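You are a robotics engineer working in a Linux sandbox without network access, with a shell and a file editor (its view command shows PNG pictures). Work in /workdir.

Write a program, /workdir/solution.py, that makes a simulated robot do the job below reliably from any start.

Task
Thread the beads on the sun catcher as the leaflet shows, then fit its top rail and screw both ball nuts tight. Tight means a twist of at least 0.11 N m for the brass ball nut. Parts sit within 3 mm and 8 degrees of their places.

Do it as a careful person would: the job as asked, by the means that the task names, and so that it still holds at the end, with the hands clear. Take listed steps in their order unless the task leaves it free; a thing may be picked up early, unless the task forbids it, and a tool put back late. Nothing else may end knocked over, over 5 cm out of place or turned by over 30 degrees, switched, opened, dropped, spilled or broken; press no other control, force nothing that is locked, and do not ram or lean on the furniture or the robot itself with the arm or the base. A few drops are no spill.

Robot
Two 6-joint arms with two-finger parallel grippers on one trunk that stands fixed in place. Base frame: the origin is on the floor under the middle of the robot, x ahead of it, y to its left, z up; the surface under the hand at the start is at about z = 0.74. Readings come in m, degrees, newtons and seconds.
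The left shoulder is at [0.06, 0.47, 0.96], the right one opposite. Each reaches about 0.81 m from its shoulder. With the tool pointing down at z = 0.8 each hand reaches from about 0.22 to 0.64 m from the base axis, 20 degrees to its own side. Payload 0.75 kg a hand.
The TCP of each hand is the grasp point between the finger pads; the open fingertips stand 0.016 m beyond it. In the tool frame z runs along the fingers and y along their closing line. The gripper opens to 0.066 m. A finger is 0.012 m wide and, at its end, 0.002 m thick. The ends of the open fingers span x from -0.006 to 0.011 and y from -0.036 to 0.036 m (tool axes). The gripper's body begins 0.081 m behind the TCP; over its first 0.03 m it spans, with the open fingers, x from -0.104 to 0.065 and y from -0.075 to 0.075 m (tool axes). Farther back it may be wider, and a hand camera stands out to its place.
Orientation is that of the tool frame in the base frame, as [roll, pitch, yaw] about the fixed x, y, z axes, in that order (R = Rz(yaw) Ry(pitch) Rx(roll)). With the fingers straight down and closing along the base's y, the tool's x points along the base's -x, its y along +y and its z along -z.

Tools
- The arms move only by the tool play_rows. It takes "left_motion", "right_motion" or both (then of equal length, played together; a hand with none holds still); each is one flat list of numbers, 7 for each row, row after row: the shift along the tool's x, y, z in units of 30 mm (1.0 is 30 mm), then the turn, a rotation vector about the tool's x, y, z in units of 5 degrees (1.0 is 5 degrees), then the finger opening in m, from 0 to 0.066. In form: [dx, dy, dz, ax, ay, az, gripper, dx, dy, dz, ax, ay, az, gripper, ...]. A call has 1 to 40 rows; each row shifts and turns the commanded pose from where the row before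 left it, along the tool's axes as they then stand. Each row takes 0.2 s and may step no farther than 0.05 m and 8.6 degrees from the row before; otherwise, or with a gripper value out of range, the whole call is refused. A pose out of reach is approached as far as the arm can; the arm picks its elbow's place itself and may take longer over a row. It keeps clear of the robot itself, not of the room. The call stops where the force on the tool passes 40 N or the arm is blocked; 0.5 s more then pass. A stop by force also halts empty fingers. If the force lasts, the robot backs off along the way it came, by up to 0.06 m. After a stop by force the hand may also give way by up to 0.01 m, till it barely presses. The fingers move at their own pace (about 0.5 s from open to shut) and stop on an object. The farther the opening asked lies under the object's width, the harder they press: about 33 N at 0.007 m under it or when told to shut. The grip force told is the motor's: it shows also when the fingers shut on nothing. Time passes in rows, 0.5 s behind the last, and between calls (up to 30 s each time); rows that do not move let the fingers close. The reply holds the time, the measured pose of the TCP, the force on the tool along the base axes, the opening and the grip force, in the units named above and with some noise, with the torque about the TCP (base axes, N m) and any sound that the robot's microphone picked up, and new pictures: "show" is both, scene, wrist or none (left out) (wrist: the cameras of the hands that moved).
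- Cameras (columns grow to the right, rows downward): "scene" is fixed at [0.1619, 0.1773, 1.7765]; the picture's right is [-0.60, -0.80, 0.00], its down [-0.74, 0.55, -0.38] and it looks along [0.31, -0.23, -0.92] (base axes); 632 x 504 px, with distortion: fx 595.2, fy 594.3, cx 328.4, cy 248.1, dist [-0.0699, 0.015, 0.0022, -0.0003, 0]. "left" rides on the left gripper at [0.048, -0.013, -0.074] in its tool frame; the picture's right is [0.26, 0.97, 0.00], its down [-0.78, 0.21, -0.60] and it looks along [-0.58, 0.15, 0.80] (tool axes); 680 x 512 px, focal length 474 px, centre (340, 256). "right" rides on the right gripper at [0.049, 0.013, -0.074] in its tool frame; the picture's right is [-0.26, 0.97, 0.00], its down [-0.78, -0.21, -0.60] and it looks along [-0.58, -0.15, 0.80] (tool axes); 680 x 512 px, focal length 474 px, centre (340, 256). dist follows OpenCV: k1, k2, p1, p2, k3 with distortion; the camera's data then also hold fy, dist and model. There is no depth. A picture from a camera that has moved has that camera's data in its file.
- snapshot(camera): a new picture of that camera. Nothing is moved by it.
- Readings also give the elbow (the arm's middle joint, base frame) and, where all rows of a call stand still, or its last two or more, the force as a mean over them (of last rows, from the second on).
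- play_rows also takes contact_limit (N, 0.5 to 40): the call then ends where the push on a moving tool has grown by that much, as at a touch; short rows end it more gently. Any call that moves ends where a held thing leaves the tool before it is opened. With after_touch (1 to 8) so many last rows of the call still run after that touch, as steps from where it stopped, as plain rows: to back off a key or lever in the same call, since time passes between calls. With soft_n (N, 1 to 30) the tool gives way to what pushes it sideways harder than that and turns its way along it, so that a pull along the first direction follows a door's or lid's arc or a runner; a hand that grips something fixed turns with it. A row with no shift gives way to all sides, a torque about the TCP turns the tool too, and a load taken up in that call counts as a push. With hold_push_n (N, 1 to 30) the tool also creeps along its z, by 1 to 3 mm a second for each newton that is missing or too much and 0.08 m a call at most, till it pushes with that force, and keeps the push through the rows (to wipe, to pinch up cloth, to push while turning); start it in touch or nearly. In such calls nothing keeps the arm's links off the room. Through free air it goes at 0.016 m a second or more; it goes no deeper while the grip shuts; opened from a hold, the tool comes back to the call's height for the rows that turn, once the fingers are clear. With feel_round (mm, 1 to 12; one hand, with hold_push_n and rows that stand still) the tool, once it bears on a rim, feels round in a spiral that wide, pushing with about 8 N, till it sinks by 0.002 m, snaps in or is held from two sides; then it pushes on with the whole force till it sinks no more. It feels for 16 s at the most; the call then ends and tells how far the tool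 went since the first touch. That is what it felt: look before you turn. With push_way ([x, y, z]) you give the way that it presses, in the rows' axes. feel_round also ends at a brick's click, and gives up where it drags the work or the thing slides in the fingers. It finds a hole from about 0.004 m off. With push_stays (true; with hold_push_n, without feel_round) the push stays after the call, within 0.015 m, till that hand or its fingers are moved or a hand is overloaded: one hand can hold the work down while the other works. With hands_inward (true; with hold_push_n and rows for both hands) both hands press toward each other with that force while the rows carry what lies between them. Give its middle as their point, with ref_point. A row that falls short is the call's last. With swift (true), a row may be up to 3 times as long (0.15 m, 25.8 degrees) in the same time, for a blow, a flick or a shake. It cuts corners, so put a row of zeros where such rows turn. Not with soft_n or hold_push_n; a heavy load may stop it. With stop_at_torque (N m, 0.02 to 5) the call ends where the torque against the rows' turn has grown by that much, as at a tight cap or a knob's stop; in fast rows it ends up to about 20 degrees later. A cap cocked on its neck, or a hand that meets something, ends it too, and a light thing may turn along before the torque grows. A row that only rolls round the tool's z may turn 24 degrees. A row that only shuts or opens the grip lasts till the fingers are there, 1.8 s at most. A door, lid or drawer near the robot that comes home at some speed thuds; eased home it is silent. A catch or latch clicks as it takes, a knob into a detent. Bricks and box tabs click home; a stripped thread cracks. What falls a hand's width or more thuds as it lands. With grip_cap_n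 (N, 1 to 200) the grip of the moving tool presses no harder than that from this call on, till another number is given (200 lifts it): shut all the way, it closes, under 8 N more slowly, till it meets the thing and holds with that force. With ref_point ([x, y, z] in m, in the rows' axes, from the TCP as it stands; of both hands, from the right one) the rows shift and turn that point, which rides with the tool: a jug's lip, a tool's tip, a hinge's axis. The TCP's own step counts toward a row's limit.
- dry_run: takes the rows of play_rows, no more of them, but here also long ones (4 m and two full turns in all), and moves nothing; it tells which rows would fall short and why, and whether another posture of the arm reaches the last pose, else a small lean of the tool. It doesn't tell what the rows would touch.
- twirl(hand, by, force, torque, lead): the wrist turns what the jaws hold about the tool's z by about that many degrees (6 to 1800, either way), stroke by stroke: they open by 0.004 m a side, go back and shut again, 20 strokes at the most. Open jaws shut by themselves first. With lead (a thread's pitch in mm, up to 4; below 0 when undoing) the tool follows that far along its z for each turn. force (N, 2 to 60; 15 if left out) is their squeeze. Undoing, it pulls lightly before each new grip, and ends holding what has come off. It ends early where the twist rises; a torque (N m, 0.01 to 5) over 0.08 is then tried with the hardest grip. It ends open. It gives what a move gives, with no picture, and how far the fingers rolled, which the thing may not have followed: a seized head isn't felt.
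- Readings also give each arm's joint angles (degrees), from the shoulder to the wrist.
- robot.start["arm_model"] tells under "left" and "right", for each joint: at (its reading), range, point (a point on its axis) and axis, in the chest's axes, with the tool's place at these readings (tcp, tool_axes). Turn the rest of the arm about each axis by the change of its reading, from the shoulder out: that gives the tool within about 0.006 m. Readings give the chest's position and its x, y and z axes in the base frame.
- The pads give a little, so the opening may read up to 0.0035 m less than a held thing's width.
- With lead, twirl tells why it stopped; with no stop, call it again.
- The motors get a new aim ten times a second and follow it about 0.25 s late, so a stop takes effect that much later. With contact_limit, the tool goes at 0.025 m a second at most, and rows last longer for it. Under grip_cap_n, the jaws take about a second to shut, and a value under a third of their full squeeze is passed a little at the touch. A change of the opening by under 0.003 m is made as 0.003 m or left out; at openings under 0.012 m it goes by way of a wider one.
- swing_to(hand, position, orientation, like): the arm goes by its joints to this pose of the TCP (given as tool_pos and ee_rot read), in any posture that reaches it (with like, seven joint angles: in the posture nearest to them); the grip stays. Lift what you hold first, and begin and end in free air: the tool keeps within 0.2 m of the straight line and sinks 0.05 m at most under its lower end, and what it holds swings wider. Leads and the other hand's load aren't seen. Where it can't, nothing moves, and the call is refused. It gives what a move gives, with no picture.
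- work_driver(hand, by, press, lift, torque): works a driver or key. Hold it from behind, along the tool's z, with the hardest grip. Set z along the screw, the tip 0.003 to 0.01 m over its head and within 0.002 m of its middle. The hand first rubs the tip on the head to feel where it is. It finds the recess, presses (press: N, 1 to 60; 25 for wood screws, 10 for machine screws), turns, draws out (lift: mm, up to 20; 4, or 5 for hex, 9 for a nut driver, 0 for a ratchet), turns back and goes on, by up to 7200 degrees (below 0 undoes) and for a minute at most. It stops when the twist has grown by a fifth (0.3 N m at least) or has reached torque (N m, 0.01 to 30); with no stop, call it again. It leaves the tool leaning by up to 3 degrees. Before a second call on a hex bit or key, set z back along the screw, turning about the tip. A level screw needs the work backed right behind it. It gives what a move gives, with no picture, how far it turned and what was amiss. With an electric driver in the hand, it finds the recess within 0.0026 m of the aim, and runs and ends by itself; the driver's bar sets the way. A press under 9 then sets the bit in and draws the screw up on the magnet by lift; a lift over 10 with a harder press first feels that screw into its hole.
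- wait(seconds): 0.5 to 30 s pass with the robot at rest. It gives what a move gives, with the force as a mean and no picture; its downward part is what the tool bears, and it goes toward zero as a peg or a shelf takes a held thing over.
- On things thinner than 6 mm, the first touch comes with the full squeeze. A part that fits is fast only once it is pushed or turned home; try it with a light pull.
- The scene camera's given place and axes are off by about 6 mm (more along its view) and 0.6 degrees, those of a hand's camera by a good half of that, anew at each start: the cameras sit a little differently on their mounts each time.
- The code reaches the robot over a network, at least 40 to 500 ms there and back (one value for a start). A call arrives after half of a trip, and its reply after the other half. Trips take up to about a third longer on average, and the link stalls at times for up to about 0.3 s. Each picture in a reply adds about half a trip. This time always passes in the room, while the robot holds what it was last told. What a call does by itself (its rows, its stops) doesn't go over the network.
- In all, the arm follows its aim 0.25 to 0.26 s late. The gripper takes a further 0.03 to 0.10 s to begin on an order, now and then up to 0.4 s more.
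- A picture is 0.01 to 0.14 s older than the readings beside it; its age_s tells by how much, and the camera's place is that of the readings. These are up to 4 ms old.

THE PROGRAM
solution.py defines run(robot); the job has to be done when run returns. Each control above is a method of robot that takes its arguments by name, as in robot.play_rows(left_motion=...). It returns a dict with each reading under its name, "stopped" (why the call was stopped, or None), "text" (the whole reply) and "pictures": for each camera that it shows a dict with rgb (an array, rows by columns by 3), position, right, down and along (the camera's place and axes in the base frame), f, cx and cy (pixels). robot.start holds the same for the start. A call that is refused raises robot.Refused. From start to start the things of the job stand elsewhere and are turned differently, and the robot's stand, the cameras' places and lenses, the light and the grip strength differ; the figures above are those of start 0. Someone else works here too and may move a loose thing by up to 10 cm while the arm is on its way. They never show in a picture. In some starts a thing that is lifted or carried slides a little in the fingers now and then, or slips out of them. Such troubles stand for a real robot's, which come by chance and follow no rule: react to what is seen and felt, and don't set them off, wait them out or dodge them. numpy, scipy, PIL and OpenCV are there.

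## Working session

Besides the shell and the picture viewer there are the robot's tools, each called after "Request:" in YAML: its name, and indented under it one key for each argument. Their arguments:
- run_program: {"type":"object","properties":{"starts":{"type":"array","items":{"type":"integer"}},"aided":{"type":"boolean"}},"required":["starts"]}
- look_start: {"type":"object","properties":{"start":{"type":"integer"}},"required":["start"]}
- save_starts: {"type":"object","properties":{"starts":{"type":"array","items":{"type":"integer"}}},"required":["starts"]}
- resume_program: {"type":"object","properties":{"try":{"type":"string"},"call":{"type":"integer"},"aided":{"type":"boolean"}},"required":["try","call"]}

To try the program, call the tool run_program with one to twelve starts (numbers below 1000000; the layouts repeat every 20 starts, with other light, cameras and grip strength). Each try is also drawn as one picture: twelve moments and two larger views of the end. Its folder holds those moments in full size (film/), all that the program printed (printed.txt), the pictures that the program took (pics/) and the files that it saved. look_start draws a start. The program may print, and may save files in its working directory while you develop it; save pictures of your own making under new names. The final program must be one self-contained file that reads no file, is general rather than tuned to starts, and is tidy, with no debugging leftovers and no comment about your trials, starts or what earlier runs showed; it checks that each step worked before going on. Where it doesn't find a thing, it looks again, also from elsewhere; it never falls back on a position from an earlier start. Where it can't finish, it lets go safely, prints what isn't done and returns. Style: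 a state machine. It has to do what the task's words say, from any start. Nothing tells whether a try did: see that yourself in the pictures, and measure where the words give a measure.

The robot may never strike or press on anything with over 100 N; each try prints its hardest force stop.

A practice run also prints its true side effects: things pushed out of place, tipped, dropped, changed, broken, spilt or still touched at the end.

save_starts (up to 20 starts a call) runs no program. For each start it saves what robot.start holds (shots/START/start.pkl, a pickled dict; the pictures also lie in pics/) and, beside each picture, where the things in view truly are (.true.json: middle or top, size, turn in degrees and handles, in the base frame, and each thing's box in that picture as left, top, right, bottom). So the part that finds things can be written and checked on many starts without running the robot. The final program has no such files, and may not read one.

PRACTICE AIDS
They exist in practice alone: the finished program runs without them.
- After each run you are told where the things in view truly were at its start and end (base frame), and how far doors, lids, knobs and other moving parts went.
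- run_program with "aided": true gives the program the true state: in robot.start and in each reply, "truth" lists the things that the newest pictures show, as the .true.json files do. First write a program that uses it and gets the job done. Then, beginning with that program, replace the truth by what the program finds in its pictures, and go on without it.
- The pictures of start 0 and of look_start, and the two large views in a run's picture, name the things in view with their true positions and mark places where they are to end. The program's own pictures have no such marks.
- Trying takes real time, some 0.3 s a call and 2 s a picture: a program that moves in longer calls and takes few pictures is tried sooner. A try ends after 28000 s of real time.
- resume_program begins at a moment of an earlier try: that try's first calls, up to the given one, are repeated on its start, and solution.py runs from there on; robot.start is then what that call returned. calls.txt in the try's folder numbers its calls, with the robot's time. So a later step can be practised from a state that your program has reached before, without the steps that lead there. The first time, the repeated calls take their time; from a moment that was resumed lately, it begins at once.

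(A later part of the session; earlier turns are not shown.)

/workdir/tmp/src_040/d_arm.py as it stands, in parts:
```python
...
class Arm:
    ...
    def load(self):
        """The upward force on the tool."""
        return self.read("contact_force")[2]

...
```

View /workdir/tmp/e0.png

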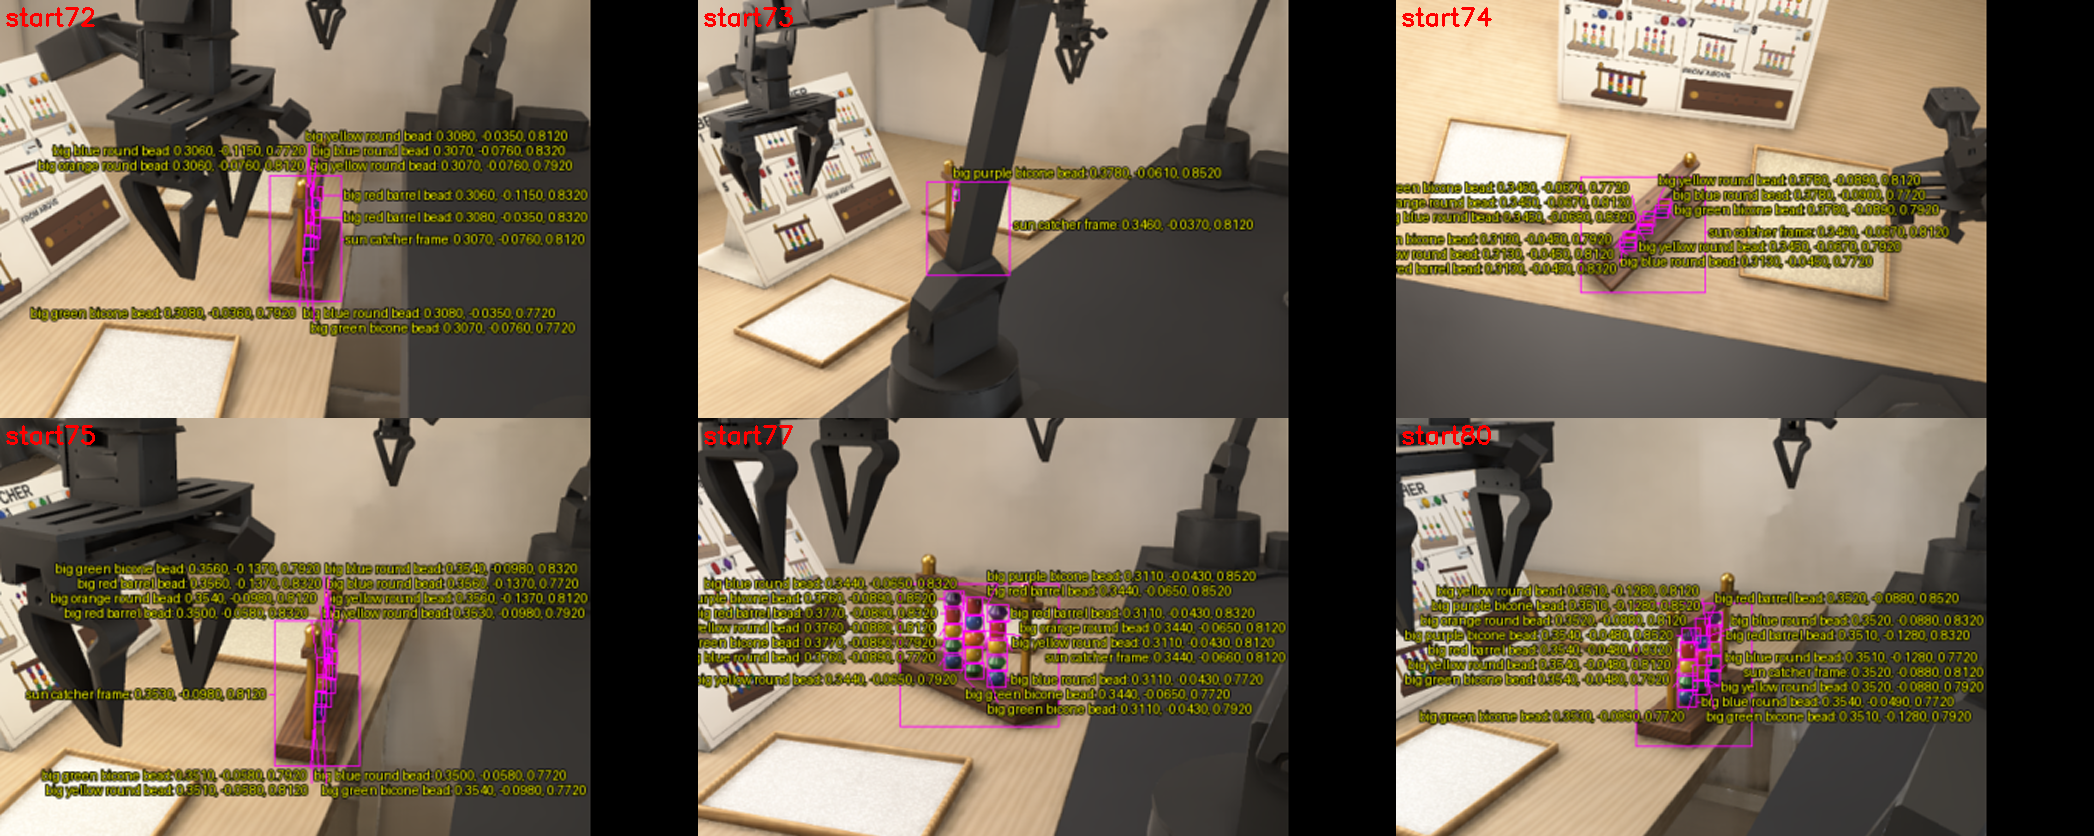

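View /workdir/tmp/e1.png

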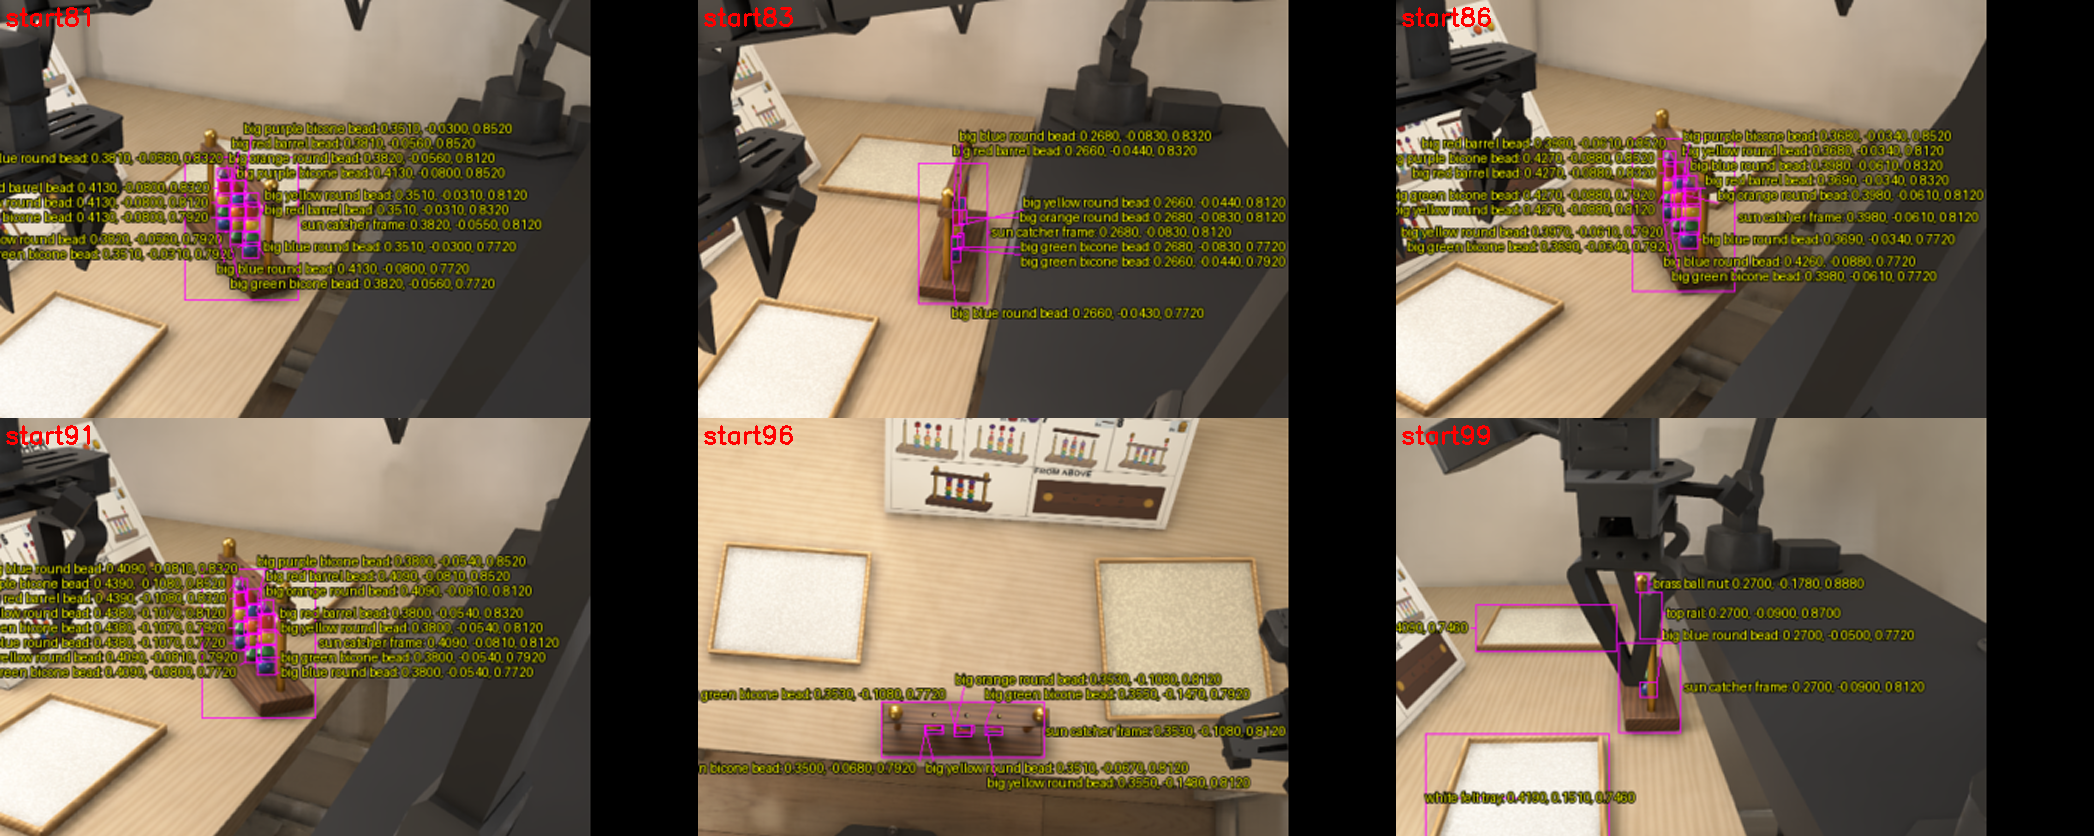

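```bash
cd /workdir && cat > tmp/firstnut.py <<'EOF'
import glob, os, json, cv2, numpy as np
runs = sorted(glob.glob('runs/041*'))
tiles = []
for r in runs:
    ps = sorted(glob.glob(r + '/pics/*_right.png'), key=lambda p: int(os.path.basename(p).split('_')[0]))
    high = []
    for p in ps[-300:]:
        j = json.load(open(p[:-4] + '.json'))
        high.append((p, j['position'][2]))
    # the last run of pictures taken from high up before the final check
    k = len(high) - 2
    while high[k][1] > 0.99: k -= 1
    while high[k][1] <= 1.025: k -= 1
    p = high[k][0]
    im = cv2.imread(p)[::-1, ::-1].copy()
    cv2.putText(im, f"{r.split('_')[-1]} {os.path.basename(p)} z={high[k][1]:.3f}", (5, 25), 0, 0.8, (0, 0, 255), 2)
    tiles.append(im)
    print(r, os.path.basename(p), [round(z, 3) for _, z in high[k - 3:k + 4]])
for k in (0, 1):
    t = tiles[6 * k:6 * k + 6]
    cv2.imwrite(f'tmp/e{k}.png', np.vstack([np.hstack(t[i:i + 3]) for i in (0, 3)]))
EOF
python tmp/firstnut.py
```

```text
runs/041_start72 905_right.png [0.967, 0.967, 0.967, 1.038, 1.023, 0.977, 0.979]
runs/041_start73 885_right.png [0.968, 0.968, 0.968, 1.029, 1.024, 0.979, 0.979]
runs/041_start74 911_right.png [0.967, 0.967, 0.967, 1.041, 1.023, 0.98, 0.978]
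runs/041_start75 917_right.png [0.967, 0.967, 0.967, 1.037, 1.022, 0.978, 0.979]
runs/041_start77 898_right.png [0.966, 0.966, 0.966, 1.039, 1.022, 0.981, 0.977]
runs/041_start80 896_right.png [0.964, 0.964, 0.964, 1.035, 1.022, 0.978, 0.976]
runs/041_start81 945_right.png [0.966, 0.966, 0.966, 1.042, 1.023, 0.981, 0.975]
runs/041_start83 866_right.png [0.966, 0.966, 0.966, 1.04, 1.023, 0.978, 0.977]
runs/041_start86 979_right.png [0.97, 0.97, 0.97, 1.04, 1.024, 0.982, 0.981]
runs/041_start91 1414_right.png [0.971, 0.971, 0.971, 1.033, 1.023, 0.982, 0.983]
runs/041_start96 926_right.png [0.967, 0.967, 0.967, 1.039, 1.024, 0.981, 0.979]
runs/041_start99 890_right.png [0.966, 0.966, 0.966, 1.034, 1.024, 0.978, 0.979]
```

View /workdir/tmp/e0.png

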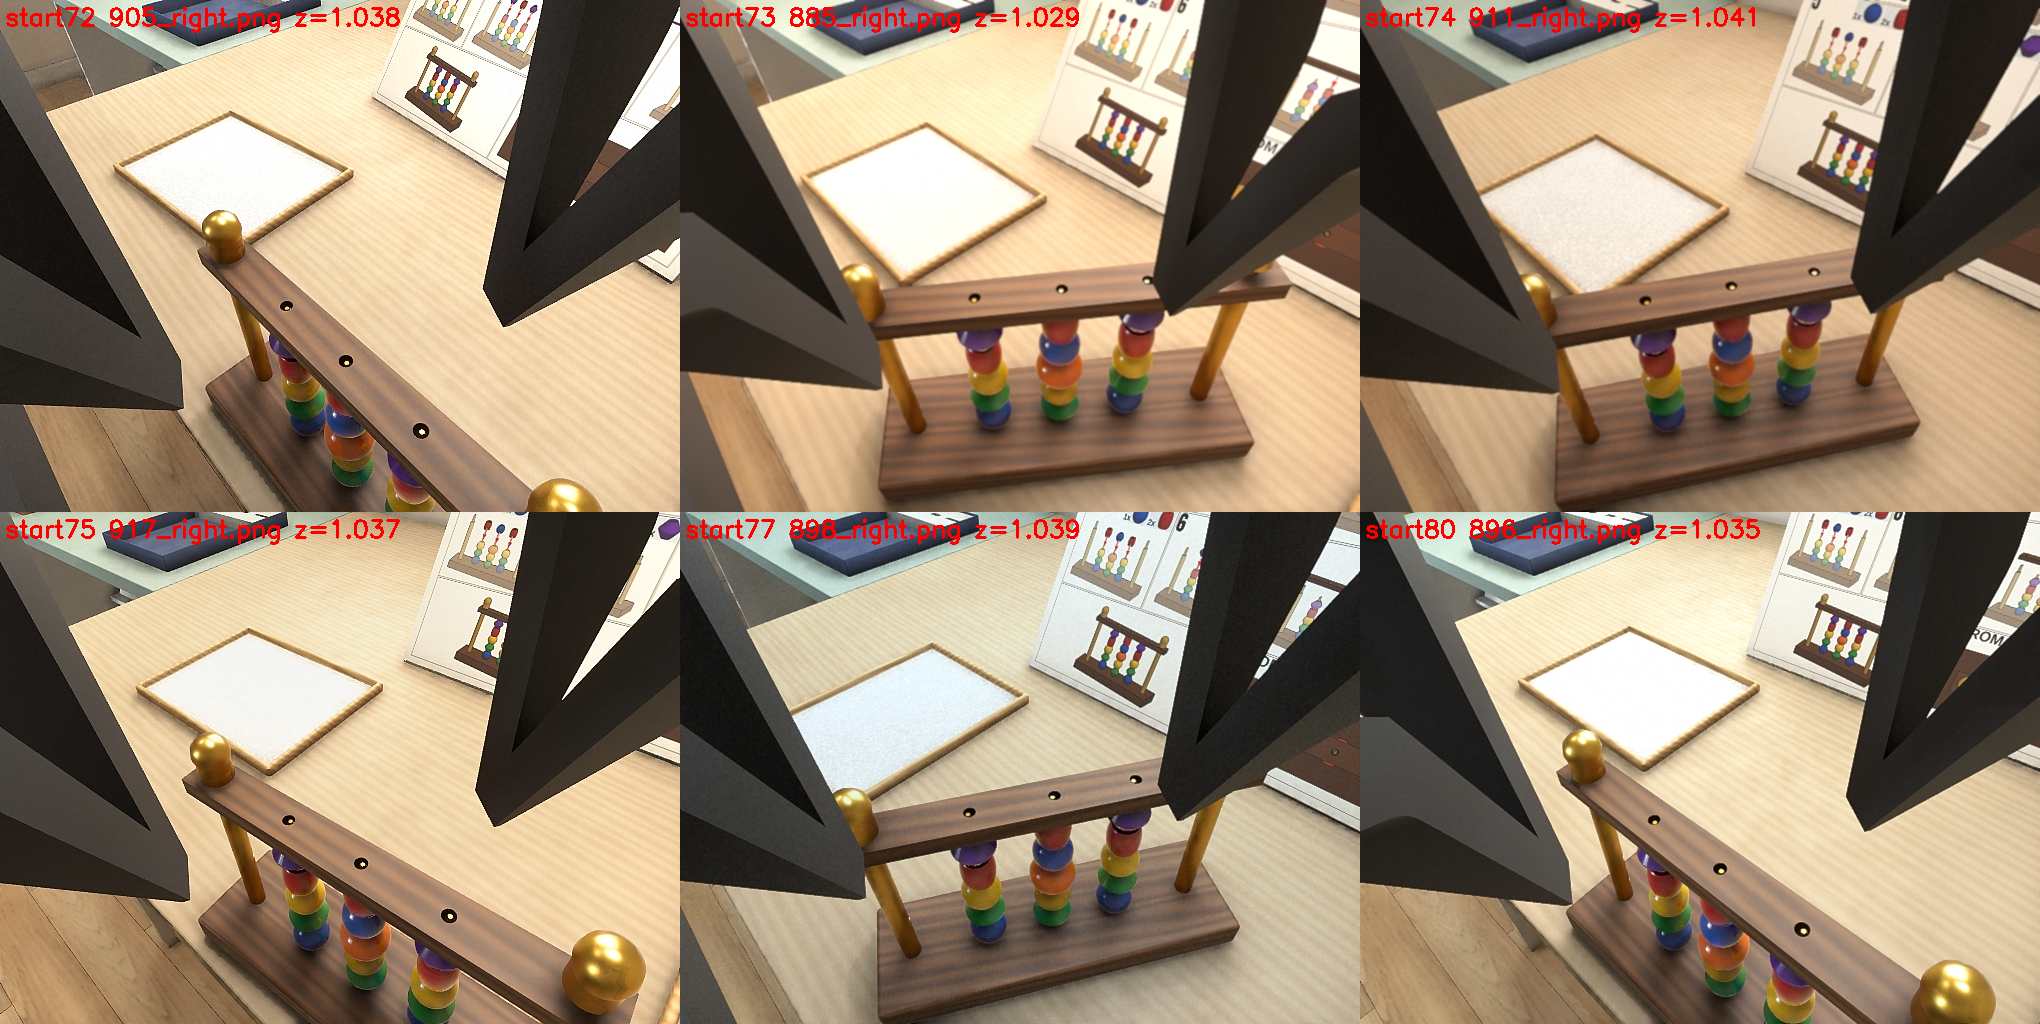

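View /workdir/tmp/e1.png

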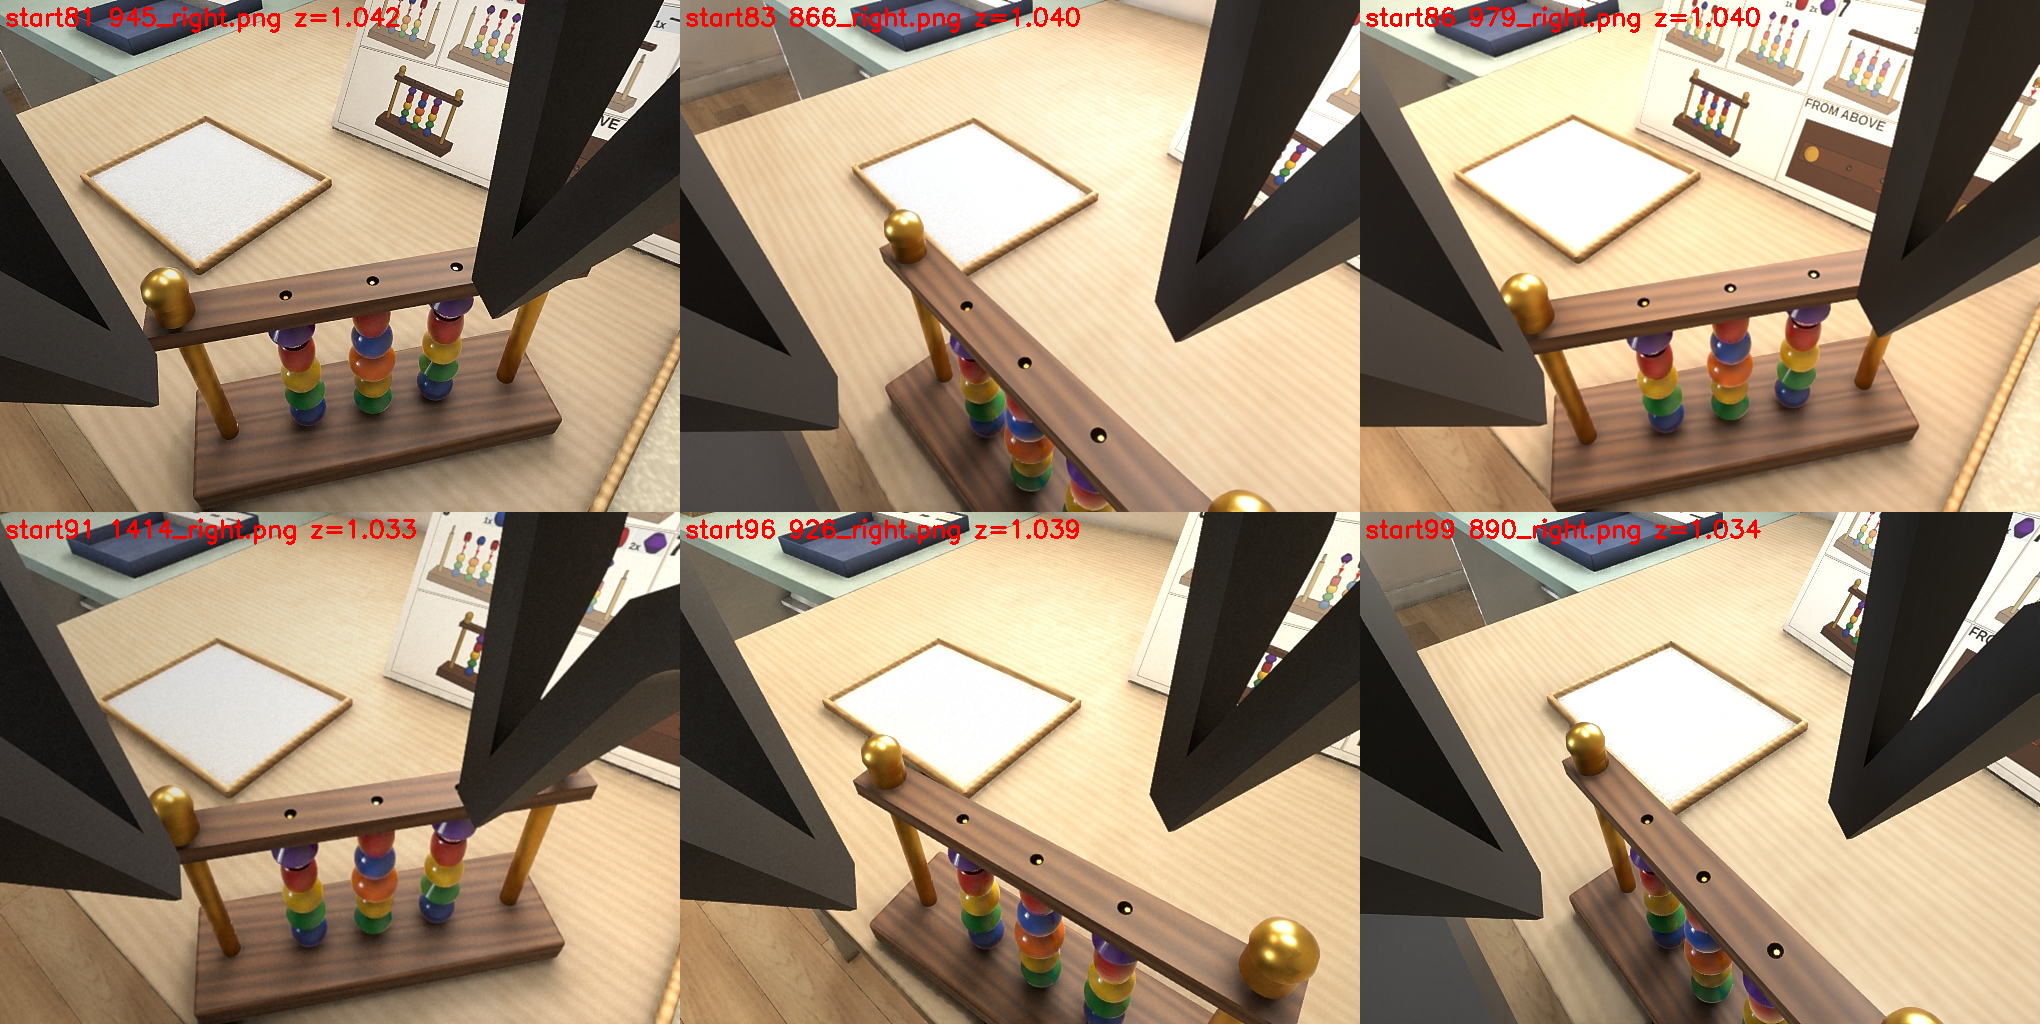

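```bash
cd /workdir && head -3 runs/041_start74/calls.txt | cut -c1-220; grep -iE "left the tool|thud|sound|blocked|force" runs/041_*/calls.txt | cut -c1-220 | head -20; echo; grep -c Setback runs/041_*/printed.txt; md5sum solution.py tmp/final_041.py
```

```text
1 1.4 s swing_to
2 2.9 s play_rows
3 4.0 s swing_to

runs/041_start72/printed.txt:1
runs/041_start73/printed.txt:0
runs/041_start74/printed.txt:1
runs/041_start75/printed.txt:0
runs/041_start77/printed.txt:1
runs/041_start80/printed.txt:0
runs/041_start81/printed.txt:1
runs/041_start83/printed.txt:0
runs/041_start86/printed.txt:0
runs/041_start91/printed.txt:5
runs/041_start96/printed.txt:1
runs/041_start99/printed.txt:2
8a2f9da100aa33e3fce8cff9d5153265  solution.py
8a2f9da100aa33e3fce8cff9d5153265  tmp/final_041.py
```

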